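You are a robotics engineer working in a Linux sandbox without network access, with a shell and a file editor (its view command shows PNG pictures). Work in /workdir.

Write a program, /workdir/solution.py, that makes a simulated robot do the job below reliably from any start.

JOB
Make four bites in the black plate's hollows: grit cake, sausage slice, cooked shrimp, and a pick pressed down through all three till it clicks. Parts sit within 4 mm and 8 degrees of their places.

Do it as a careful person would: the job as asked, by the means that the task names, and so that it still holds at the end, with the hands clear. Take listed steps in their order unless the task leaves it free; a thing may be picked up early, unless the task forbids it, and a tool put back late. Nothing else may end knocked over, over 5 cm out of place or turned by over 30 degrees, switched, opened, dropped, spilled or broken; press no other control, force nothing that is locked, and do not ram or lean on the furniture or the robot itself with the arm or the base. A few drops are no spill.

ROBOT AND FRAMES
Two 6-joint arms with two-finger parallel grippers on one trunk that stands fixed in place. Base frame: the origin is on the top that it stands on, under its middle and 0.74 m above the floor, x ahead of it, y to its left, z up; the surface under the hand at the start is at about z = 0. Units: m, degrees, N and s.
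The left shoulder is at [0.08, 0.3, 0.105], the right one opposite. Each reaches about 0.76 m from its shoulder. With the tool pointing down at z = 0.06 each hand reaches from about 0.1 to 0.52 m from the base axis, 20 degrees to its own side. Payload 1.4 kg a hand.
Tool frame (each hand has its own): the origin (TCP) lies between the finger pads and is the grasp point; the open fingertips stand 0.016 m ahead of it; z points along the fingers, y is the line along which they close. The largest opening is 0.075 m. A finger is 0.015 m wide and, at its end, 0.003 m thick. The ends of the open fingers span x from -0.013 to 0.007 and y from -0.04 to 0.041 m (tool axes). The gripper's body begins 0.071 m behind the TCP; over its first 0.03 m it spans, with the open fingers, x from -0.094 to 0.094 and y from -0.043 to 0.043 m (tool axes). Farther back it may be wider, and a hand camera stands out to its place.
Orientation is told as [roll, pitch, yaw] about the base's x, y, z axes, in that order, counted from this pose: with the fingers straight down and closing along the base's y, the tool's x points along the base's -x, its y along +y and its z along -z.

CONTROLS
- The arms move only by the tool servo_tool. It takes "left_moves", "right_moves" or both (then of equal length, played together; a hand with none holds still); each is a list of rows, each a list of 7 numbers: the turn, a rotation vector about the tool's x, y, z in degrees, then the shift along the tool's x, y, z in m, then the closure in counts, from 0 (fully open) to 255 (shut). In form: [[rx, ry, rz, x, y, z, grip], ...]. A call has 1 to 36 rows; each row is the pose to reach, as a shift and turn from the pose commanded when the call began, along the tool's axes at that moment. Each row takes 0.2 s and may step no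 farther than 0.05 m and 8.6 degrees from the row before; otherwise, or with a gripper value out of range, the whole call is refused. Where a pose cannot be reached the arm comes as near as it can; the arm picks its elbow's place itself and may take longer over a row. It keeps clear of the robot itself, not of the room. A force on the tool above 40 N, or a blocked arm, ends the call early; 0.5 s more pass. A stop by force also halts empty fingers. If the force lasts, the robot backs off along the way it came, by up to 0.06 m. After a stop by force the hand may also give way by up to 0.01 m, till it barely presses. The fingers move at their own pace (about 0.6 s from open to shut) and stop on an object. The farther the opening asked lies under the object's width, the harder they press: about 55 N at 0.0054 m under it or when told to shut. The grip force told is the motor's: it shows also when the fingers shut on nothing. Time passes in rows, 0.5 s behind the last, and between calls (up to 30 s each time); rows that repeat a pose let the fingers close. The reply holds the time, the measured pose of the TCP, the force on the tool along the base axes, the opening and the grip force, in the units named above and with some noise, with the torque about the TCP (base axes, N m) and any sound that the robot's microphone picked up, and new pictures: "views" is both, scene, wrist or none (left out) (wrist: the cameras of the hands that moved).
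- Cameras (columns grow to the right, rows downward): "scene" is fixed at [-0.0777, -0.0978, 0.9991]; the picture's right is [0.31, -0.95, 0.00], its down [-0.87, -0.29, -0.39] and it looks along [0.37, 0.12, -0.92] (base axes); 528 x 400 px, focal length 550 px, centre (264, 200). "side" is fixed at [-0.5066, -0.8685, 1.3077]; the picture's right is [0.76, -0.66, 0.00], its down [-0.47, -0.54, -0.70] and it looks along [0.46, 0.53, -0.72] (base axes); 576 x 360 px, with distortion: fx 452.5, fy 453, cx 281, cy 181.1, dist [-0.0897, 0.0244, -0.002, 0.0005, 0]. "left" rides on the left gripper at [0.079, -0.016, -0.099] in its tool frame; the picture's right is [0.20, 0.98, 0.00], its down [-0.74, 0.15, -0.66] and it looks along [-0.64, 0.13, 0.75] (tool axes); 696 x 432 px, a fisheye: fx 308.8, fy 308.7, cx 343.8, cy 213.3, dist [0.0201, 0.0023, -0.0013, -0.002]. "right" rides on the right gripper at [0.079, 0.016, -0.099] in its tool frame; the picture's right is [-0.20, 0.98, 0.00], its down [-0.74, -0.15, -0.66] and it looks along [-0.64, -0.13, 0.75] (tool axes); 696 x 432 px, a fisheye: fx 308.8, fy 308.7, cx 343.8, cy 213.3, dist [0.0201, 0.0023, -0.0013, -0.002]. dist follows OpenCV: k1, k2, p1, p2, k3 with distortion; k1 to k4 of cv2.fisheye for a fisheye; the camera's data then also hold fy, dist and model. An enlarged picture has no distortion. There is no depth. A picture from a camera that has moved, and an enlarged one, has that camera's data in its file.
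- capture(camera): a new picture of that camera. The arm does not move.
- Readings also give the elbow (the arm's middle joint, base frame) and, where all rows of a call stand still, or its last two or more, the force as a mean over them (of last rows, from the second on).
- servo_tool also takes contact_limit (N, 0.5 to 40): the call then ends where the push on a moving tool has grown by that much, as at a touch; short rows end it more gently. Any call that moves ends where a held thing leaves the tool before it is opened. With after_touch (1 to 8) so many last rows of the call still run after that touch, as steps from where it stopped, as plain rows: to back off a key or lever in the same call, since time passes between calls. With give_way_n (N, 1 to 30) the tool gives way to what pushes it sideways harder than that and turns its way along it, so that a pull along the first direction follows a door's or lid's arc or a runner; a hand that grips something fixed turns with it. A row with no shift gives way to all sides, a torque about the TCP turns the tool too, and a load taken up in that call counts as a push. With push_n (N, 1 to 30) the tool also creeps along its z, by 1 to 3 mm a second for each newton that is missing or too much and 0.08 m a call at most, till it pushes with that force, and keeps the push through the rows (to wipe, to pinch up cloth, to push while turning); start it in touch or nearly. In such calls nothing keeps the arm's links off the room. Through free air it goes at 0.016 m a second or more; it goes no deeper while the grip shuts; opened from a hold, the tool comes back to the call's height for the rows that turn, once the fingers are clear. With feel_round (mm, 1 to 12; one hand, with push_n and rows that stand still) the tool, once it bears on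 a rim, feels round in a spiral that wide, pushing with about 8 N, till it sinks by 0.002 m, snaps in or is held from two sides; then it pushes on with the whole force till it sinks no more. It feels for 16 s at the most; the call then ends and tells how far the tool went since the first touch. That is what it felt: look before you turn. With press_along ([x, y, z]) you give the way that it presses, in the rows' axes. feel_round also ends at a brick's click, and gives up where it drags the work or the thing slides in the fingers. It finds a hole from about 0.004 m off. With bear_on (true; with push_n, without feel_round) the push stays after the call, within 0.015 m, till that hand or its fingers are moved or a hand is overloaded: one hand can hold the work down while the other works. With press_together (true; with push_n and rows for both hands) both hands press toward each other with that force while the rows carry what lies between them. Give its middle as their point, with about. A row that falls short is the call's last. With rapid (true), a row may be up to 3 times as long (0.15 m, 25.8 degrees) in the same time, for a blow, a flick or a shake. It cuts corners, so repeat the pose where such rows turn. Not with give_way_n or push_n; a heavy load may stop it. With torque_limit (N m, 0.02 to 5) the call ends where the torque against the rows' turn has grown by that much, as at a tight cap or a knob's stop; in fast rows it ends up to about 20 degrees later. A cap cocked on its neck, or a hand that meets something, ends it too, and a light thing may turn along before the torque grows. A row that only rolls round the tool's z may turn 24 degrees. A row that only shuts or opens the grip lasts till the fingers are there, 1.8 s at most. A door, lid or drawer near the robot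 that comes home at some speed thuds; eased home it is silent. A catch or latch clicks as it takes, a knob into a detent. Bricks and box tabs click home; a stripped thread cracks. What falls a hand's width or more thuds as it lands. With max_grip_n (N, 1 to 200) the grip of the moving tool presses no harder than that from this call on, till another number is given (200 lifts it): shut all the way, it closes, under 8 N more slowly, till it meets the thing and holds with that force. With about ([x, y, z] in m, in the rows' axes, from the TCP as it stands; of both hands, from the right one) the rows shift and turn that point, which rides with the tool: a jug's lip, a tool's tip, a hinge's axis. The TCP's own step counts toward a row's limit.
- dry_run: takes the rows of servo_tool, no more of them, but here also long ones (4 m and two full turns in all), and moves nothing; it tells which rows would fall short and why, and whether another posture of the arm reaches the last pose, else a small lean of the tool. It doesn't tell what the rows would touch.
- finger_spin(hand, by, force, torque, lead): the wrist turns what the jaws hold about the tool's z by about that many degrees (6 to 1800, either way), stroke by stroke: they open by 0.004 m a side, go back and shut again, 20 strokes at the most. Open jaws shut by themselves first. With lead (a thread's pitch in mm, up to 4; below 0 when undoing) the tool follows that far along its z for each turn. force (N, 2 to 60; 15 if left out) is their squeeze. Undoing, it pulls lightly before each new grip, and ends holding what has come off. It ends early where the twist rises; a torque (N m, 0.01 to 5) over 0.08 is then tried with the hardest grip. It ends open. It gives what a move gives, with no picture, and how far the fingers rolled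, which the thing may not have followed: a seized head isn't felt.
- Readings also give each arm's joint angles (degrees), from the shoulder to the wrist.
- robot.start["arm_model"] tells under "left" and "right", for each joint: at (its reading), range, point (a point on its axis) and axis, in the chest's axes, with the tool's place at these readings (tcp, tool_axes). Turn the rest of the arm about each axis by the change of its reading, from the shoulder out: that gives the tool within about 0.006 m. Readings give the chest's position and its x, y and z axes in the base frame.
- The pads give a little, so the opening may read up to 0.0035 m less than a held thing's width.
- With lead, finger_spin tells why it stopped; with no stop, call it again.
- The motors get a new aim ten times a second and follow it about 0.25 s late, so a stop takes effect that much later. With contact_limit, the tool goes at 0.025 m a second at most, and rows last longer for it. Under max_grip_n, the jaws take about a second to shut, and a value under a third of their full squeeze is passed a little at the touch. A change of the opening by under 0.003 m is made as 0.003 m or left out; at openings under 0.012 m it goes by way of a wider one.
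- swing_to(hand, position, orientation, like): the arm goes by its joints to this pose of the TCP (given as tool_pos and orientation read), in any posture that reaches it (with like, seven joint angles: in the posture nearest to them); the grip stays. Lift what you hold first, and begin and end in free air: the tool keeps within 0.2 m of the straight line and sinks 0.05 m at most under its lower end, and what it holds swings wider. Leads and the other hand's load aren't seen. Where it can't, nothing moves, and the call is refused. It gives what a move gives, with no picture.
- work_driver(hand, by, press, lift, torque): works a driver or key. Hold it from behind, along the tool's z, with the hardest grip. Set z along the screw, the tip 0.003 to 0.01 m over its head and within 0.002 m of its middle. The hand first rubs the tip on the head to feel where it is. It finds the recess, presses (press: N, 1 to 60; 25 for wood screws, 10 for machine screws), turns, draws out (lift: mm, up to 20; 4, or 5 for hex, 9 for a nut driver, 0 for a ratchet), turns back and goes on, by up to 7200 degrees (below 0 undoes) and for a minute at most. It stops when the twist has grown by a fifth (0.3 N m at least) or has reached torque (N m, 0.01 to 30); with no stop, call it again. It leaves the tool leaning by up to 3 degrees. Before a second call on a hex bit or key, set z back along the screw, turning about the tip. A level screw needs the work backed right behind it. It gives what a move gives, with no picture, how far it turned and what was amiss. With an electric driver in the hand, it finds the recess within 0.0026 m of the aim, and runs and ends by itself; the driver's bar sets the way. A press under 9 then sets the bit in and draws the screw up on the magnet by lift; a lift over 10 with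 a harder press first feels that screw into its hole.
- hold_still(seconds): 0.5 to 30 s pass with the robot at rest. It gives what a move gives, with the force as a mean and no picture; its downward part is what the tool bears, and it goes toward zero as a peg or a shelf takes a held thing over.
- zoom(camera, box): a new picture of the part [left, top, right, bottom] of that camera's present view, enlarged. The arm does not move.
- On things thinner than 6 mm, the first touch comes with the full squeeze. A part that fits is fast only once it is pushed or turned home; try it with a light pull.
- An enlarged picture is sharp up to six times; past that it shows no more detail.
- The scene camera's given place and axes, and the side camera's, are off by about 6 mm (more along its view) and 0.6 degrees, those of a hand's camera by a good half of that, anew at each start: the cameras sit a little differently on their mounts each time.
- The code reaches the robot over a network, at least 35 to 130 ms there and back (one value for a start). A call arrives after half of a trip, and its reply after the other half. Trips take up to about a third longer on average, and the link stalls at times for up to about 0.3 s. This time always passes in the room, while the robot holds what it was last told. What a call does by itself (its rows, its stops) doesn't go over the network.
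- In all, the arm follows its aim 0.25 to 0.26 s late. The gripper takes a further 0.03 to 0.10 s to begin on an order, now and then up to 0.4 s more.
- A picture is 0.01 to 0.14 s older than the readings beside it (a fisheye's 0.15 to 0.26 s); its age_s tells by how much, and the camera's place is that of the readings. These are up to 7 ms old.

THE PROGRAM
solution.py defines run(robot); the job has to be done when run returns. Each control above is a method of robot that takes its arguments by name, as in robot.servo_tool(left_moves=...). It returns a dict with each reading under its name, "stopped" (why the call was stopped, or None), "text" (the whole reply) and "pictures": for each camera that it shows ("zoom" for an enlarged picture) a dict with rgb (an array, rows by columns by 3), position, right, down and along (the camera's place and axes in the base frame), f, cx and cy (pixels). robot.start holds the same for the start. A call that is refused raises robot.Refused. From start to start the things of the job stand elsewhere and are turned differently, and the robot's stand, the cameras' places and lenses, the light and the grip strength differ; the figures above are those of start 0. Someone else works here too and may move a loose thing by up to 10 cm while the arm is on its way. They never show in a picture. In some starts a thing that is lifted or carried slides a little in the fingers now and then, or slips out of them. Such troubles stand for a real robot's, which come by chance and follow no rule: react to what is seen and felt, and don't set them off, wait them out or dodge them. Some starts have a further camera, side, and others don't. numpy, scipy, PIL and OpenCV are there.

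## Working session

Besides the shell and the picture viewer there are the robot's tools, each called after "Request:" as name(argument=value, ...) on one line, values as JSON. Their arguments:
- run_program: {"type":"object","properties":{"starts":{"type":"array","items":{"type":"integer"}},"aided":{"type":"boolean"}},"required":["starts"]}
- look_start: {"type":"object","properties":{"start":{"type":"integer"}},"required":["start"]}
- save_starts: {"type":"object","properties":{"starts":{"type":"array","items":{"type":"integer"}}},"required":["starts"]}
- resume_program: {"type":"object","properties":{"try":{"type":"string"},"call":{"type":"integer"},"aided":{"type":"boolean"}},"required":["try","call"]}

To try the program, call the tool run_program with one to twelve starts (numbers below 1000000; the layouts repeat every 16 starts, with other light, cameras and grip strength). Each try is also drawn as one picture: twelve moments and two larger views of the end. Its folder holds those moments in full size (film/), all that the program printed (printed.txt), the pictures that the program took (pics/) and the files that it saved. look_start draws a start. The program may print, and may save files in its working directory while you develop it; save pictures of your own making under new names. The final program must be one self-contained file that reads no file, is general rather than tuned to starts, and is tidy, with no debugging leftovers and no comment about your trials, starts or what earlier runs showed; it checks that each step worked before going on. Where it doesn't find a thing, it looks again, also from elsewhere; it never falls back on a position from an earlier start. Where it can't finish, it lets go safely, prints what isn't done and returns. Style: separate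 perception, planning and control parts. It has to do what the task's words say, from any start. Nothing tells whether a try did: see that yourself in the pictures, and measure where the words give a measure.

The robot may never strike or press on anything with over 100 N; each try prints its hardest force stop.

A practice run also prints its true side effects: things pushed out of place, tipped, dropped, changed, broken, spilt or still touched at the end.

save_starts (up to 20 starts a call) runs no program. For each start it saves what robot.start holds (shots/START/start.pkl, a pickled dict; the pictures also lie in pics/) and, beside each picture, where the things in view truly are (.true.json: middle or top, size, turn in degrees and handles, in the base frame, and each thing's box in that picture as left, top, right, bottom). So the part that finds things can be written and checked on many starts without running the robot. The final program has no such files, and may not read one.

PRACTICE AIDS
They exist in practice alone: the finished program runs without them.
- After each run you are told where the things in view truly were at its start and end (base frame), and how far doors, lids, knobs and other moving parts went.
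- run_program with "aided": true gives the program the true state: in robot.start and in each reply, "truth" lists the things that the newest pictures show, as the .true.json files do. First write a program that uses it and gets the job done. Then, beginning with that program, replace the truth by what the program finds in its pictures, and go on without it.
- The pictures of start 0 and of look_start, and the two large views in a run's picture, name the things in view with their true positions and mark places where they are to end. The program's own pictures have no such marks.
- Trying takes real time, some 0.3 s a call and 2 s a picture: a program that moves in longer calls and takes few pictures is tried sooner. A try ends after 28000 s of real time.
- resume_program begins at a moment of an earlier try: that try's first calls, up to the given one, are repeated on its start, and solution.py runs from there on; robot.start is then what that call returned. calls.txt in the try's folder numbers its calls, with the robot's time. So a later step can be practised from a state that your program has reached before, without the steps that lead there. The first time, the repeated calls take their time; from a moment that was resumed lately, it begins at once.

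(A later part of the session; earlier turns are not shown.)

```bash
cd /workdir && cp solution.py tmp/sol_posmode.py && sed -n '374,386p' runs/048_start20/calls.txt; cat > solution.py <<'EOF'
import numpy as np
def run(robot):
    s=robot.start;arm=min(('left','right'),key=lambda a:s[a+'_tool_pos'][2])
    o=s[arm+'_opening'];print('start',arm,o,s[arm+'_grasp_force'])
    C=lambda o:int(round((0.075-o)/0.075*255))
    def go(cs,z=None,**k):
        t=go.t
        r=robot.servo_tool(**{arm+'_moves':[[0,0,0,0,0,0 if z is None else z[i],c] for i,c in enumerate(cs)]},**k)
        go.o=r[arm+'_opening'];go.f=r[arm+'_grasp_force'];go.t=r['clock']
        return '%.1f/%.1f%s'%(go.o*1e3,go.f,'!' if r['stopped'] else '')
    go.t=0
    W=0.0405
    rng=np.random.default_rng(0)
    for lim in (1,2,3):
      out=[]
      for i in range(14):
        a=W+0.0078+0.0003*(i%7-3)
        go([C(a-0.006)]*2) if go.t and go.o>a-0.004 else 0
        o=go([C(a)]*3)[:4];t=go.t
        out.append(o+'>'+go([255]*6,max_grip_n=lim)+' %.1fs '%(go.t-t)+go([255]*6,[-0.004,-0.008,-0.012,-0.008,-0.004,0]))
      print(lim,' | '.join(out))
    go([C(W+0.015)]*2)
EOF
```

```text
374 604.7 s servo_tool
375 604.7 s zoom
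376 604.9 s dry_run
377 607.3 s servo_tool
378 609.2 s servo_tool
379 612.0 s servo_tool
380 613.0 s hold_still
381 614.4 s servo_tool
382 617.1 s servo_tool
383 618.2 s hold_still
384 620.1 s servo_tool
385 620.2 s zoom
386 620.4 s dry_run
```

Request:
resume_program(try="048_start20", call=378)

```text
start 20: the program ran to its end; ended at 858 s after 127 calls; force stops 0; side effects: bite shrimp2 broken; bite tray is still touched; picture: runs/053_start20/film.png
truly, at the start (base frame, m): long stoneware plate middle [0.293, -0.161, 0.006], turned -91.0 degrees; grit cake middle [0.462, 0.164, 0.01], turned 90.0 degrees; sausage slice middle [0.093, 0.03, 0.005], turned 29.0 degrees; cooked shrimp middle [0.463, -0.081, 0.011], turned -85.0 degrees; grit cake middle [0.079, -0.107, 0.01], turned -98.0 degrees; sausage slice middle [0.336, 0.057, 0.005], turned 68.0 degrees; cooked shrimp middle [0.458, -0.159, 0.011], turned 5.0 degrees; grit cake middle [0.607, 0.098, 0.01], turned 66.0 degrees; sausage slice middle [0.256, -0.571, 0.005], turned 0.0 degrees; cooked shrimp middle [0.451, -0.235, 0.011], turned 120.0 degrees; grit cake middle [0.34, 0.175, 0.01], turned -27.0 degrees; sausage slice middle [0.615, -0.477, 0.005], turned 44.0 degrees; cooked shrimp middle [0.444, -0.313, 0.011], turned -165.0 degrees; bamboo pick middle [0.319, -0.491, 0.044], turned -101.0 degrees; bamboo pick middle [0.364, -0.5, 0.044], turned -101.0 degrees; bamboo pick middle [0.409, -0.509, 0.044], turned -101.0 degrees
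truly, at the end (base frame, m): long stoneware plate middle [0.294, -0.161, 0.006], turned -91.0 degrees; grit cake middle [0.296, -0.045, 0.017], turned 58.0 degrees; sausage slice middle [0.292, -0.2, 0.032], turned 89.0 degrees; cooked shrimp middle [0.465, -0.082, 0.011], turned -83.0 degrees; grit cake middle [0.292, -0.279, 0.017], turned -110.0 degrees; sausage slice middle [0.296, -0.045, 0.032], turned 61.0 degrees; cooked shrimp middle [0.462, -0.16, 0.011], turned 7.0 degrees; grit cake middle [0.294, -0.202, 0.017], turned 52.0 degrees; sausage slice middle [0.292, -0.28, 0.032], turned 68.0 degrees; cooked shrimp middle [0.452, -0.24, 0.011], turned 121.0 degrees; grit cake middle [0.296, -0.123, 0.017], turned -68.0 degrees; sausage slice middle [0.296, -0.123, 0.032], turned 45.0 degrees; cooked shrimp middle [0.295, -0.046, 0.044], turned 27.0 degrees; bamboo pick middle [0.319, -0.491, 0.044], turned -101.0 degrees; bamboo pick middle [0.364, -0.5, 0.044], turned -101.0 degrees; bamboo pick middle [0.296, -0.045, 0.05], turned -27.0 degrees
start right 0.0575 0.0
1 45.2>38.8/3.4 2.2s 38.8/3.5 | 47.9>39.4/2.8 2.3s 39.4/2.7 | 48.3>38.8/3.7 2.5s 38.8/3.6 | 47.9>39.1/2.8 2.4s 39.1/2.3 | 48.3>39.4/1.9 2.3s 39.4/2.1 | 48.6>39.1/2.5 2.4s 39.1/3.3 | 49.0>39.4/2.0 2.4s 39.4/2.5 | 47.3>40.5/0.7 2.1s 40.5/0.9 | 47.6>35.0/12.4 2.7s 34.3/4.7 | 48.3>35.7/1.7 2.5s 35.7/1.7 | 48.6>34.3/4.1 2.5s 34.3/5.1 | 48.3>35.7/1.3 2.6s 35.7/1.7 | 48.6>35.7/1.4 2.5s 35.7/1.4 | 48.6>34.3/4.3 2.5s 34.3/4.5
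2 47.3>35.7/1.7 2.6s 35.7/1.8 | 47.6>35.0/2.4 2.5s 35.0/2.9 | 47.9>31.3/6.0 2.9s 31.3/6.1 | 48.3>32.6/2.3 2.8s 32.6/3.1 | 49.0>33.0/1.2 2.7s 33.0/1.7 | 49.0>30.3/6.9 3.3s 30.3/7.0 | 49.3>30.9/3.9 3.0s 30.9/4.3 | 46.9>29.2/6.5 3.3s 29.2/6.5 | 47.3>29.9/4.2 2.7s 29.9/4.4 | 47.9>29.9/4.7 3.0s 29.9/4.1 | 47.9>29.6/5.3 3.0s 29.6/5.3 | 48.6>30.3/3.8 2.9s 30.3/3.8 | 49.3>30.6/2.2 3.0s 30.6/1.9 | 49.6>30.9/1.6 2.9s 30.9/1.5
3 46.9>29.6/4.8 2.8s 29.6/5.0 | 47.6>29.6/5.2 3.0s 29.6/5.7 | 47.6>30.3/2.8 2.9s 30.3/3.2 | 47.9>29.9/4.5 3.0s 29.9/4.2 | 49.0>30.3/2.6 2.9s 30.3/3.1 | 49.3>30.6/1.9 2.9s 30.6/2.4 | 49.6>28.2/6.1 3.5s 28.2/6.3 | 47.3>29.6/1.7 2.9s 29.6/2.5 | 47.6>29.2/3.0 2.9s 29.2/2.9 | 48.3>27.9/6.0 3.0s 27.9/5.9 | 47.9>29.2/2.2 2.9s 29.2/1.8 | 48.3>28.2/4.2 2.9s 28.2/4.9 | 49.3>28.2/5.4 3.2s 28.2/5.3 | 49.3>28.2/5.3 3.1s 28.2/5.2
```

```bash
cd /workdir && for r in 049 050 051; do echo == $r; grep -n "for \|go(" runs/${r}_start1/solution.py | tail -7 | cut -c1-200; cut -c1-130 runs/${r}_start1/printed.txt | head -44; done
```

```text
== 049
6:    def go(cs,**k):
7:        r=robot.servo_tool(**{arm+'_moves':[[0,0,0,0,0,0,c] for c in cs]},**k)
11:    print(go([C(W+0.012)]*2,max_grip_n=200))
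12:    for top in (0.010,0.004):
13:      for d in (-1,0,0.3,0.6,0.9,1.2,1.5,1.8,1.2,0.6,0):
15:        print(top,d,'asked %.1f'%(75-c*75/255),go([C(W+top)]),go([c]),go([c]),go([c]),go([c]))
16:    go([C(W+0.015)]*2)
start right 0.0557 0.0
52.6/0.2
0.01 -1 asked 41.5 49.8/0.0 41.7/0.2 41.7/0.0 41.7/0.0 41.7/0.2
0.01 0 asked 40.6 50.7/0.0 40.9/0.3 40.9/0.5 40.9/1.0 40.9/0.3
0.01 0.3 asked 40.3 50.7/0.0 38.6/5.0 38.6/5.2 38.6/4.9 38.6/4.7
0.01 0.6 asked 40.0 50.7/0.1 39.8/2.0 39.8/1.7 39.8/2.1 39.8/2.0
0.01 0.9 asked 39.7 50.7/0.2 38.4/5.8 38.4/5.4 38.4/5.8 38.4/5.8
0.01 1.2 asked 39.4 50.4/0.1 39.5/2.0 39.8/2.2 39.8/2.7 39.8/2.1
0.01 1.5 asked 39.1 50.7/0.0 38.4/5.9! 38.4/6.0 38.4/5.3 38.4/5.3
0.01 1.8 asked 38.8 50.4/0.1 38.9/3.4! 38.9/3.9 38.9/3.9 38.9/4.1
0.01 1.2 asked 39.4 51.0/0.2 39.5/2.0! 39.5/2.7 39.5/2.6 39.5/2.4
0.01 0.6 asked 40.0 50.4/0.1 38.6/4.8 38.6/5.4 38.6/4.8 38.6/5.1
0.01 0 asked 40.6 50.7/0.1 40.6/0.8 40.6/0.9 40.6/0.8 40.6/0.1
0.004 -1 asked 41.5 44.5/0.0 41.7/0.1 41.7/0.0 41.7/0.1 41.7/0.0
0.004 0 asked 40.6 44.5/0.1 40.6/0.6 40.6/0.9 40.6/0.9 40.6/0.3
0.004 0.3 asked 40.3 44.8/0.0 38.6/4.6 38.6/4.4 38.6/4.7 38.6/4.8
0.004 0.6 asked 40.0 44.5/0.1 39.8/1.8 39.8/1.8 39.8/1.6 39.8/2.0
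0.004 0.9 asked 39.7 44.0/0.0 38.6/4.9 38.6/5.4 38.6/5.2 38.6/5.3
0.004 1.2 asked 39.4 44.5/0.1 38.4/5.6! 38.4/5.6 38.4/5.9 38.4/6.1
0.004 1.5 asked 39.1 44.5/0.1 38.1/6.8! 38.1/6.5 38.1/6.7 38.1/6.2
0.004 1.8 asked 38.8 44.2/0.0 38.1/6.3! 38.1/6.8 38.1/6.6 38.1/7.0
0.004 1.2 asked 39.4 44.2/0.1 39.5/2.5! 39.5/2.4 39.5/2.9 39.5/1.8
0.004 0.6 asked 40.0 44.5/0.1 39.8/2.7 39.8/1.6 39.8/1.4 39.8/1.5
0.004 0 asked 40.6 44.8/0.1 40.9/0.0 40.9/1.1 40.9/0.1 40.9/0.2
== 050
7:    def go(cs,z=None,**k):
8:        r=robot.servo_tool(**{arm+'_moves':[[0,0,0,0,0,0 if z is None else z*(i+1)/len(cs),c] for i,c in enumerate(cs)]},**k)
13:    print(go([C(W+0.012)]*2,max_grip_n=200))
14:    for n in (10,11,21,31,41):
15:      for d in (0.6,0.9,1.2,1.5,1.2,1.2,1.2):
17:        print(n,d,'asked %.1f'%(75-c*75/255),go([c-n]),go([c]),go([c]),go([c]))
18:    go([C(W+0.015)]*2)
start right 0.0557 0.0
52.6/0.2
stopped in row 1 (right hand): the held thing left the tool; the commanded pose is now the measured one
10 0.6 asked 40.0 42.6/0.0 40.0/1.9! 40.0/1.6 40.0/1.6
10 0.9 asked 39.7 43.1/0.0 38.6/5.3 38.6/4.9 38.6/5.7
10 1.2 asked 39.4 42.6/0.1 38.4/5.9! 38.4/6.1 38.4/6.0
10 1.5 asked 39.1 42.3/0.1 38.1/6.7! 38.1/6.5 38.1/7.2
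10 1.2 asked 39.4 42.3/0.1 39.5/2.3 39.5/2.7 39.5/2.0
10 1.2 asked 39.4 42.6/0.0 38.4/6.2! 38.4/6.1 38.4/6.7
10 1.2 asked 39.4 42.3/0.1 39.8/1.9 39.8/3.0 39.8/1.8
11 0.6 asked 40.0 43.7/0.0 40.0/1.5! 40.0/1.4 40.0/1.8
11 0.9 asked 39.7 43.1/0.0 38.6/5.5 38.6/5.5 38.6/5.5
11 1.2 asked 39.4 42.6/0.0 38.4/5.9! 38.4/5.7 38.4/6.1
11 1.5 asked 39.1 42.3/0.0 38.4/5.5! 38.4/5.8 38.4/6.0
11 1.2 asked 39.4 42.3/0.1 38.1/6.1! 38.1/6.5 38.1/6.6
11 1.2 asked 39.4 42.3/0.2 39.5/1.7 39.5/2.6 39.5/2.2
11 1.2 asked 39.4 42.6/0.0 38.4/6.1! 38.4/5.4 38.4/6.5
21 0.6 asked 40.0 46.5/0.0 38.6/5.3 38.6/5.4 38.6/5.5
21 0.9 asked 39.7 45.6/0.0 39.8/1.7 39.8/2.0 39.8/1.9
21 1.2 asked 39.4 45.9/0.1 39.5/2.8! 39.5/3.1 39.5/3.0
21 1.5 asked 39.1 45.4/0.0 38.1/6.8! 38.1/6.2 38.1/6.9
21 1.2 asked 39.4 45.1/0.1 39.5/2.1 39.5/2.2 39.5/2.4
21 1.2 asked 39.4 45.6/0.0 38.4/6.2! 38.4/6.2 38.4/6.3
21 1.2 asked 39.4 45.4/0.0 39.8/2.0 39.8/2.5 39.8/2.6
31 0.6 asked 40.0 48.7/0.1 40.0/1.5! 40.0/1.2 40.0/1.6
31 0.9 asked 39.7 49.0/0.1 38.6/6.1 38.6/5.7 38.6/5.9
31 1.2 asked 39.4 48.4/0.0 38.4/6.4! 38.4/6.1 38.4/6.2
31 1.5 asked 39.1 48.2/0.1 38.4/5.2! 38.4/6.5 38.4/6.0
31 1.2 asked 39.4 48.4/0.1 38.4/6.2! 38.6/5.8 38.6/5.8
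31 1.2 asked 39.4 48.4/0.1 38.4/4.9! 38.4/6.0 38.4/5.5
31 1.2 asked 39.4 48.4/0.0 38.4/5.9! 38.4/6.1 38.4/6.4
41 0.6 asked 40.0 52.4/0.0 38.6/5.2 38.6/5.3 38.6/5.2
41 0.9 asked 39.7 51.5/0.0 39.8/2.2 39.8/0.9 39.8/2.0
41 1.2 asked 39.4 51.8/0.1 39.5/2.9! 39.5/2.9 39.5/2.9
41 1.5 asked 39.1 51.5/0.1 38.4/6.5! 38.4/6.2 38.4/5.8
41 1.2 asked 39.4 51.2/0.2 39.8/2.2 39.8/2.5 39.8/2.5
41 1.2 asked 39.4 51.8/0.2 38.4/5.8! 38.4/6.0 38.4/5.6
41 1.2 asked 39.4 51.5/0.1 38.1/6.3! 38.4/6.6 38.4/6.6
== 051
7:    def go(cs,z=None,**k):
8:        r=robot.servo_tool(**{arm+'_moves':[[0,0,0,0,0,0 if z is None else z*(i+1)/len(cs),c] for i,c in enumerate(cs)]},**k)
13:    print(go([C(W)]*2,max_grip_n=200))
14:    for lim,n in ((5,31),(5,20),(7.5,31),(3,31),(1,31),(12,31)):
15:      for d in (0.6,0.9,1.2,1.5,1.2,1.5,1.8):
17:        print(lim,n,d,'asked %.1f'%(75-c*75/255),go([c-n]),go([c]*2,max_grip_n=lim),go([c]),go([c]))
18:    go([C(W+0.015)]*2)
start right 0.0557 0.0
40.9/0.6
5 31 0.6 asked 40.0 48.7/0.0 40.3/1.5 40.3/1.2 40.3/1.7
5 31 0.9 asked 39.7 49.3/0.1 39.5/2.0 39.5/2.3 39.5/1.7
stopped in row 2 (right hand): the held thing left the tool; the commanded pose is now the measured one
5 31 1.2 asked 39.4 48.7/0.1 38.1/6.7! 38.1/7.1 38.1/6.8
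5 31 1.5 asked 39.1 48.2/0.1 38.9/4.1! 38.9/4.0 38.9/4.7
5 31 1.2 asked 39.4 49.0/0.1 39.5/2.8! 39.5/3.2 39.5/2.5
5 31 1.5 asked 39.1 48.4/0.0 38.9/3.7! 39.2/3.6 39.2/4.2
stopped in row 1 (right hand): the held thing left the tool; the commanded pose is now the measured one
5 31 1.8 asked 38.8 48.2/0.1 38.1/14.6 37.5/11.6! 37.5/10.3
5 20 0.6 asked 40.0 46.5/0.0 38.6/4.7 38.6/4.8 38.6/5.2
5 20 0.9 asked 39.7 45.4/0.0 39.8/1.9! 39.8/1.9 39.8/1.9
5 20 1.2 asked 39.4 44.8/0.0 38.6/4.7 38.6/4.4 38.6/4.8
5 20 1.5 asked 39.1 44.8/0.0 39.2/2.6! 39.2/2.8 39.2/3.0
5 20 1.2 asked 39.4 45.4/0.1 38.9/3.3 38.9/3.7 38.9/3.8
5 20 1.5 asked 39.1 44.8/0.2 38.6/4.0 38.6/4.7 38.6/4.3
5 20 1.8 asked 38.8 44.8/0.0 38.6/5.0! 38.6/4.2 38.6/5.4
7.5 31 0.6 asked 40.0 49.6/0.0 39.8/1.8 39.8/1.8 39.8/2.0
7.5 31 0.9 asked 39.7 49.0/0.0 38.4/5.5 38.4/5.8 38.4/5.7
7.5 31 1.2 asked 39.4 48.2/0.1 39.8/1.9 39.8/2.2 39.8/2.1
7.5 31 1.5 asked 39.1 48.7/0.0 39.2/3.3! 39.2/2.7 39.2/3.4
7.5 31 1.2 asked 39.4 48.2/0.1 38.9/3.7 38.9/3.9 38.9/4.1
7.5 31 1.5 asked 39.1 47.9/0.0 39.2/3.1! 39.2/2.9 39.2/3.0
7.5 31 1.8 asked 38.8 48.2/0.0 38.9/3.6! 38.9/4.1 38.9/4.1
3 31 0.6 asked 40.0 49.0/0.1 39.5/2.5 39.5/2.3 39.5/2.7
3 31 0.9 asked 39.7 48.4/0.1 38.9/4.0 38.9/3.7 38.9/3.9
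3 31 1.2 asked 39.4 49.0/0.0 39.5/2.8! 39.5/2.4 39.5/2.5
3 31 1.5 asked 39.1 48.4/0.1 38.9/3.0! 38.9/4.2 38.9/3.7
3 31 1.2 asked 39.4 49.0/0.1 39.5/3.1! 39.5/2.6 39.5/2.6
3 31 1.5 asked 39.1 48.4/0.1 39.8/1.0 39.2/3.2! 39.2/2.7
3 31 1.8 asked 38.8 48.2/0.0 38.9/3.7! 38.9/3.9 38.9/4.2
1 31 0.6 asked 40.0 49.0/0.0 39.2/2.6 39.2/3.0 39.2/3.2
1 31 0.9 asked 39.7 49.3/0.0 39.5/2.3! 39.8/1.7 39.8/1.5
1 31 1.2 asked 39.4 48.7/0.0 39.8/1.5 39.8/1.7 39.8/1.4
1 31 1.5 asked 39.1 47.9/0.0 39.2/2.3 39.5/2.3 39.5/2.5
1 31 1.2 asked 39.4 48.4/0.0 39.8/2.0 39.8/1.6 39.8/2.1
1 31 1.5 asked 39.1 48.7/0.1 39.2/2.7! 39.2/3.3 39.2/2.5
1 31 1.8 asked 38.8 48.2/0.2 39.5/2.6 39.5/2.1 39.5/1.9
12 31 0.6 asked 40.0 49.6/0.0 38.6/4.6 38.6/4.5 38.6/4.7
12 31 0.9 asked 39.7 48.7/0.1 39.8/1.2 39.8/1.3 39.8/1.7
12 31 1.2 asked 39.4 49.0/0.0 38.4/5.3 38.4/5.5 38.4/6.0
12 31 1.5 asked 39.1 48.4/0.0 38.9/2.9! 38.9/2.9 38.9/3.7
12 31 1.2 asked 39.4 49.0/0.1 38.4/5.7 38.4/5.4 38.4/5.6
```

```bash
cd /workdir && cat > solution.py <<'EOF'
import numpy as np
def run(robot):
    s=robot.start;arm=min(('left','right'),key=lambda a:s[a+'_tool_pos'][2])
    C=lambda o:int(round((0.075-o)/0.075*255))
    def go(cs,z=None,**k):
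        r=robot.servo_tool(**{arm+'_moves':[[0,0,0,0,0,0 if z is None else z[i],c] for i,c in enumerate(cs)]},**k)
        go.o=r[arm+'_opening'];go.f=r[arm+'_grasp_force'];go.t=r['clock']
        return '%.1f/%.1f%s'%(go.o*1e3,go.f,'!' if r['stopped'] else '')
    W=0.0405
    go([C(W+0.017)]*2,max_grip_n=1)
    for d in (0.3,0.9,1.5,2.1):
      out=[]
      for i in range(18):
        a=W+0.0065+0.0003*(i%9)*1.2
        o=go([C(a)]*3)[:4];c=C(W-d*1e-3)
        out.append(o+'>'+go([c]*3)+' '+go([c]*4))
      print(d,' | '.join(out))
    go([C(W+0.015)]*2)
EOF
```

```text
(no output)
```

Request:
resume_program(try="048_start20", call=378)

```text
start 20: the program ran to its end; ended at 926 s after 218 calls; force stops 0; side effects: bite shrimp2 broken; picture: runs/054_start20/film.png
truly, at the start (base frame, m): long stoneware plate middle [0.293, -0.161, 0.006], turned -91.0 degrees; grit cake middle [0.462, 0.164, 0.01], turned 90.0 degrees; sausage slice middle [0.093, 0.03, 0.005], turned 29.0 degrees; cooked shrimp middle [0.463, -0.081, 0.011], turned -85.0 degrees; grit cake middle [0.079, -0.107, 0.01], turned -98.0 degrees; sausage slice middle [0.336, 0.057, 0.005], turned 68.0 degrees; cooked shrimp middle [0.458, -0.159, 0.011], turned 5.0 degrees; grit cake middle [0.607, 0.098, 0.01], turned 66.0 degrees; sausage slice middle [0.256, -0.571, 0.005], turned 0.0 degrees; cooked shrimp middle [0.451, -0.235, 0.011], turned 120.0 degrees; grit cake middle [0.34, 0.175, 0.01], turned -27.0 degrees; sausage slice middle [0.615, -0.477, 0.005], turned 44.0 degrees; cooked shrimp middle [0.444, -0.313, 0.011], turned -165.0 degrees; bamboo pick middle [0.319, -0.491, 0.044], turned -101.0 degrees; bamboo pick middle [0.364, -0.5, 0.044],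 turned -101.0 degrees; bamboo pick middle [0.409, -0.509, 0.044], turned -101.0 degrees
truly, at the end (base frame, m): long stoneware plate middle [0.294, -0.161, 0.006], turned -91.0 degrees; grit cake middle [0.296, -0.045, 0.017], turned 58.0 degrees; sausage slice middle [0.292, -0.2, 0.032], turned 89.0 degrees; cooked shrimp middle [0.463, -0.081, 0.011], turned -85.0 degrees; grit cake middle [0.292, -0.279, 0.017], turned -110.0 degrees; sausage slice middle [0.296, -0.045, 0.032], turned 61.0 degrees; cooked shrimp middle [0.458, -0.159, 0.011], turned 5.0 degrees; grit cake middle [0.294, -0.202, 0.017], turned 52.0 degrees; sausage slice middle [0.292, -0.28, 0.032], turned 68.0 degrees; cooked shrimp middle [0.451, -0.235, 0.011], turned 121.0 degrees; grit cake middle [0.296, -0.123, 0.017], turned -68.0 degrees; sausage slice middle [0.296, -0.123, 0.032], turned 45.0 degrees; cooked shrimp middle [0.295, -0.046, 0.044], turned 27.0 degrees; bamboo pick middle [0.319, -0.491, 0.044], turned -101.0 degrees; bamboo pick middle [0.364, -0.5, 0.044], turned -101.0 degrees; bamboo pick middle [0.296, -0.045, 0.05], turned -27.0 degrees
0.3 47.3>38.8/3.5 38.8/4.2 | 46.9>40.1/1.2 40.1/1.2 | 47.9>38.8/3.3 38.8/4.0 | 47.9>37.7/6.5! 40.8/0.0 | 48.6>38.8/0.0 38.8/0.0 | 48.6>38.8/0.0 38.8/0.1 | 48.6>38.8/0.1 38.8/0.0 | 49.6>39.8/0.2 39.8/0.0 | 49.6>39.8/0.0 39.8/0.0 | 46.6>39.8/0.0 39.8/0.0 | 47.6>40.8/0.0 40.8/0.0 | 47.6>38.8/0.0 38.8/0.1 | 47.6>40.8/0.0 40.8/0.1 | 48.6>38.8/0.0 38.8/0.0 | 48.6>38.8/0.1 38.8/0.1 | 48.6>38.8/0.1 38.8/0.1 | 49.6>39.8/0.1 39.8/0.0 | 49.6>39.8/0.1 39.8/0.1
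0.9 46.6>39.8/0.2 39.8/0.0 | 47.6>38.8/0.0 38.8/0.1 | 47.6>37.7/0.0 37.7/0.1 | 47.6>37.7/0.0 37.7/0.0 | 48.6>39.4/0.1 39.4/0.0 | 48.6>39.4/0.1 39.4/0.1 | 49.6>39.4/0.1 39.4/0.0 | 49.6>37.7/0.0 37.7/0.1 | 50.3>37.4/0.1 37.4/0.0 | 47.6>37.4/0.0 37.4/0.1 | 47.6>37.4/0.0 37.4/0.0 | 47.6>37.4/0.1 37.4/0.0 | 47.6>36.7/0.1 40.1/0.1 | 47.9>38.1/0.1 38.1/0.0 | 49.0>39.1/0.1 39.1/0.0 | 49.0>39.1/0.0 39.1/0.0 | 49.0>39.1/0.0 39.1/0.1 | 50.0>40.1/0.1 40.1/0.1
1.5 47.3>37.1/0.0 37.1/0.1 | 46.9>37.7/0.0 37.7/0.0 | 47.9>38.8/0.0 38.8/0.0 | 47.9>37.7/0.1 37.7/0.2 | 49.0>38.8/0.0 38.8/0.1 | 49.0>37.1/0.0 40.1/0.0 | 49.0>37.1/0.0 40.1/0.1 | 49.3>37.1/0.0 37.1/0.1 | 50.0>37.1/0.0 37.1/0.1 | 46.9>37.1/0.1 37.1/0.1 | 46.9>37.1/0.0 39.8/0.5 | 47.9>38.8/0.0 38.8/0.0 | 47.9>38.8/0.0 38.8/0.2 | 49.0>38.8/0.0 38.8/0.1 | 49.0>38.8/0.0 38.8/0.0 | 49.0>38.8/0.1 38.8/0.1 | 50.0>37.1/0.1 39.1/0.0 | 50.0>37.1/0.0 39.8/3.3
2.1 47.3>37.1/0.1 37.1/0.1 | 47.3>37.1/0.0 37.1/0.2 | 47.3>37.1/0.1 37.1/0.0 | 48.3>39.1/0.1 39.1/0.2 | 48.3>39.1/0.0 39.1/0.1 | 49.3>39.1/0.0 39.1/0.1 | 49.3>39.1/0.0 39.1/0.1 | 49.3>37.1/0.0 37.1/0.0 | 50.3>37.1/0.1 37.1/0.0 | 47.3>37.1/0.0 37.1/0.1 | 47.3>38.1/0.1 38.1/0.1 | 47.3>38.1/0.1 38.1/0.0 | 47.9>39.1/0.0 39.1/0.1 | 47.9>39.1/0.1 39.1/0.1 | 49.0>37.1/0.1 37.1/0.1 | 49.0>39.1/0.0 39.1/0.1 | 49.0>39.1/0.0 39.1/0.0 | 50.0>38.1/0.1 38.1/0.1
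```

```bash
cd /workdir && cat > solution.py <<'EOF'
import numpy as np
def run(robot):
    s=robot.start;arm=min(('left','right'),key=lambda a:s[a+'_tool_pos'][2])
    C=lambda o:int(round((0.075-o)/0.075*255))
    def go(cs,z=None,**k):
        r=robot.servo_tool(**{arm+'_moves':[[0,0,0,0,0,0 if z is None else z[i],c] for i,c in enumerate(cs)]},**k)
        go.o=r[arm+'_opening'];go.f=r[arm+'_grasp_force'];go.t=r['clock'];go.s='!' if r['stopped'] else ''
        return '%.1f/%.1f%s'%(go.o*1e3,go.f,go.s)
    W=0.0405
    for lim in (1,200):
      for d in (1.2,1.8,2.4,3.0):
        out=[]
        for i in range(10):
            go([C(0.058)]*2,max_grip_n=200);a=0.048+0.0003*i;go([C(a)]*2);o=go.o
            go([C(o-d*1e-3)]*2,max_grip_n=lim);out.append('%+.1f:%.1f'%((o-a)*1e3,(o-go.o)*1e3))
        print('air',lim,d,' '.join(out))
    for d in (1.8,2.4,3.0):
        out=[]
        for i in range(14):
            go([C(0.055)]*2,max_grip_n=200);go([C(W+0.0014+0.0003*(i%3))]*2);o=go.o;c=C(o-d*1e-3)
            out.append('%.1f>'%(o*1e3)+go([c]*2,max_grip_n=1)+' '+go([c]*8,[-0.003,-0.006,-0.009,-0.012,-0.009,-0.006,-0.003,0])[4:])
        print('on',d,' | '.join(out))
    go([C(W+0.015)]*2)
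EOF
```

```text
(no output)
```

Request:
resume_program(try="048_start20", call=378)

```text
start 20: the program ran to its end; ended at 1108 s after 409 calls; force stops 0; side effects: bite shrimp2 broken; bite tray is still touched; picture: runs/055_start20/film.png
truly, at the start (base frame, m): long stoneware plate middle [0.293, -0.161, 0.006], turned -91.0 degrees; grit cake middle [0.462, 0.164, 0.01], turned 90.0 degrees; sausage slice middle [0.093, 0.03, 0.005], turned 29.0 degrees; cooked shrimp middle [0.463, -0.081, 0.011], turned -85.0 degrees; grit cake middle [0.079, -0.107, 0.01], turned -98.0 degrees; sausage slice middle [0.336, 0.057, 0.005], turned 68.0 degrees; cooked shrimp middle [0.458, -0.159, 0.011], turned 5.0 degrees; grit cake middle [0.607, 0.098, 0.01], turned 66.0 degrees; sausage slice middle [0.256, -0.571, 0.005], turned 0.0 degrees; cooked shrimp middle [0.451, -0.235, 0.011], turned 120.0 degrees; grit cake middle [0.34, 0.175, 0.01], turned -27.0 degrees; sausage slice middle [0.615, -0.477, 0.005], turned 44.0 degrees; cooked shrimp middle [0.444, -0.313, 0.011], turned -165.0 degrees; bamboo pick middle [0.319, -0.491, 0.044], turned -101.0 degrees; bamboo pick middle [0.364, -0.5, 0.044], turned -101.0 degrees; bamboo pick middle [0.409, -0.509, 0.044], turned -101.0 degrees
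truly, at the end (base frame, m): long stoneware plate middle [0.294, -0.161, 0.006], turned -91.0 degrees; grit cake middle [0.296, -0.045, 0.017], turned 58.0 degrees; sausage slice middle [0.292, -0.2, 0.032], turned 89.0 degrees; cooked shrimp middle [0.464, -0.089, 0.011], turned -81.0 degrees; grit cake middle [0.292, -0.279, 0.017], turned -110.0 degrees; sausage slice middle [0.296, -0.045, 0.032], turned 61.0 degrees; cooked shrimp middle [0.465, -0.167, 0.011], turned 9.0 degrees; grit cake middle [0.294, -0.202, 0.017], turned 52.0 degrees; sausage slice middle [0.292, -0.28, 0.032], turned 68.0 degrees; cooked shrimp middle [0.453, -0.249, 0.011], turned 130.0 degrees; grit cake middle [0.296, -0.123, 0.017], turned -68.0 degrees; sausage slice middle [0.296, -0.123, 0.032], turned 45.0 degrees; cooked shrimp middle [0.295, -0.046, 0.044], turned 27.0 degrees; bamboo pick middle [0.319, -0.491, 0.044], turned -101.0 degrees; bamboo pick middle [0.364, -0.5, 0.044], turned -101.0 degrees; bamboo pick middle [0.296, -0.045, 0.05], turned -27.0 degrees
air 1 1.2 +0.3:1.0 +0.0:1.0 -0.3:1.0 +0.4:1.0 +0.1:1.0 -0.2:1.0 -0.5:1.0 +0.2:3.0 -0.1:1.0 -0.4:1.0
air 1 1.8 +0.3:3.1 +0.0:4.1 -0.3:4.1 +0.4:4.1 +0.1:4.1 -0.2:3.1 -0.5:4.1 -0.1:3.8 -0.4:4.1 +0.3:3.1
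air 1 2.4 -0.1:3.0 -0.4:4.0 +0.4:4.1 +0.1:4.1 -0.2:4.1 -0.5:4.1 +0.2:4.1 -0.1:3.1 -0.4:4.1 +0.3:3.1
air 1 3.0 -0.1:4.0 -0.4:4.0 +0.4:4.1 +0.1:4.1 -0.2:3.1 +0.5:4.1 +0.2:3.1 -0.1:4.1 -0.4:4.1 +0.3:4.1
air 200 1.2 -0.1:0.0 -0.4:0.0 +0.4:0.0 +0.1:0.0 -0.2:0.0 +0.5:0.0 -0.2:0.0 -0.5:0.0 -0.4:0.0 +0.3:0.0
air 200 1.8 -0.1:0.0 -0.4:0.0 +0.4:0.0 +0.1:0.0 -0.2:0.0 +0.1:2.7 -0.2:2.7 -0.5:2.7 +0.3:2.8 +0.0:2.8
air 200 2.4 -0.4:3.1 +0.3:3.0 -0.0:3.0 -0.3:3.0 -0.6:3.0 +0.1:3.0 -0.2:3.0 -0.5:3.0 +0.3:3.1 +0.0:3.1
air 200 3.0 -0.4:3.1 +0.3:3.0 -0.0:3.0 -0.3:3.0 +0.4:3.0 +0.1:3.0 -0.2:3.0 -0.5:3.0 +0.3:3.1 +0.0:3.1
on 1.8 41.5>38.4/4.6 /4.5 | 42.2>39.4/1.6 /2.5 | 42.5>39.1/3.3 /3.1 | 42.2>38.8/3.8 /3.5 | 41.8>39.1/3.2 /2.5 | 42.2>38.8/2.8 /4.0 | 41.8>38.4/3.9 /3.9 | 42.5>39.8/1.9 /1.5 | 42.5>39.8/2.0 /0.8 | 41.8>39.8/0.1 /0.0 | 41.5>38.8/0.1 /0.1 | 42.5>38.4/0.0 /0.1 | 41.5>37.7/0.2 /0.0 | 42.5>39.4/0.1 /0.0
on 2.4 41.5>37.4/0.0 /0.1 | 42.5>39.4/0.1 /0.1 | 42.2>39.4/0.1 /0.0 | 41.1>37.4/0.1 /0.1 | 42.2>38.4/0.1 /0.1 | 42.2>39.4/0.1 /0.1 | 41.1>37.4/0.0 /0.0 | 42.2>38.4/0.0 /0.1 | 42.2>39.1/0.0 /0.1 | 42.2>39.1/0.0 /0.0 | 42.2>38.4/0.0 /0.1 | 42.2>38.4/0.1 /0.0 | 42.2>38.1/0.0 /0.0 | 42.2>38.1/0.1 /0.0
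on 3.0 42.2>38.1/0.0 /0.1 | 42.2>38.1/0.9 /0.1 | 43.2>40.1/0.0 /0.0 | 42.2>38.1/0.0 /0.2 | 42.2>38.1/0.0 /0.0 | 43.2>39.1/0.2 /0.0 | 42.2>39.1/0.2 /0.0 | 42.2>38.1/0.1 /0.0 | 43.2>39.1/0.1 /0.2 | 42.2>38.1/0.0 /0.1 | 42.2>38.1/0.0 /0.0 | 43.2>39.1/0.2 /0.0 | 42.2>38.1/0.0 /0.2 | 42.2>38.1/0.0 /0.0
```

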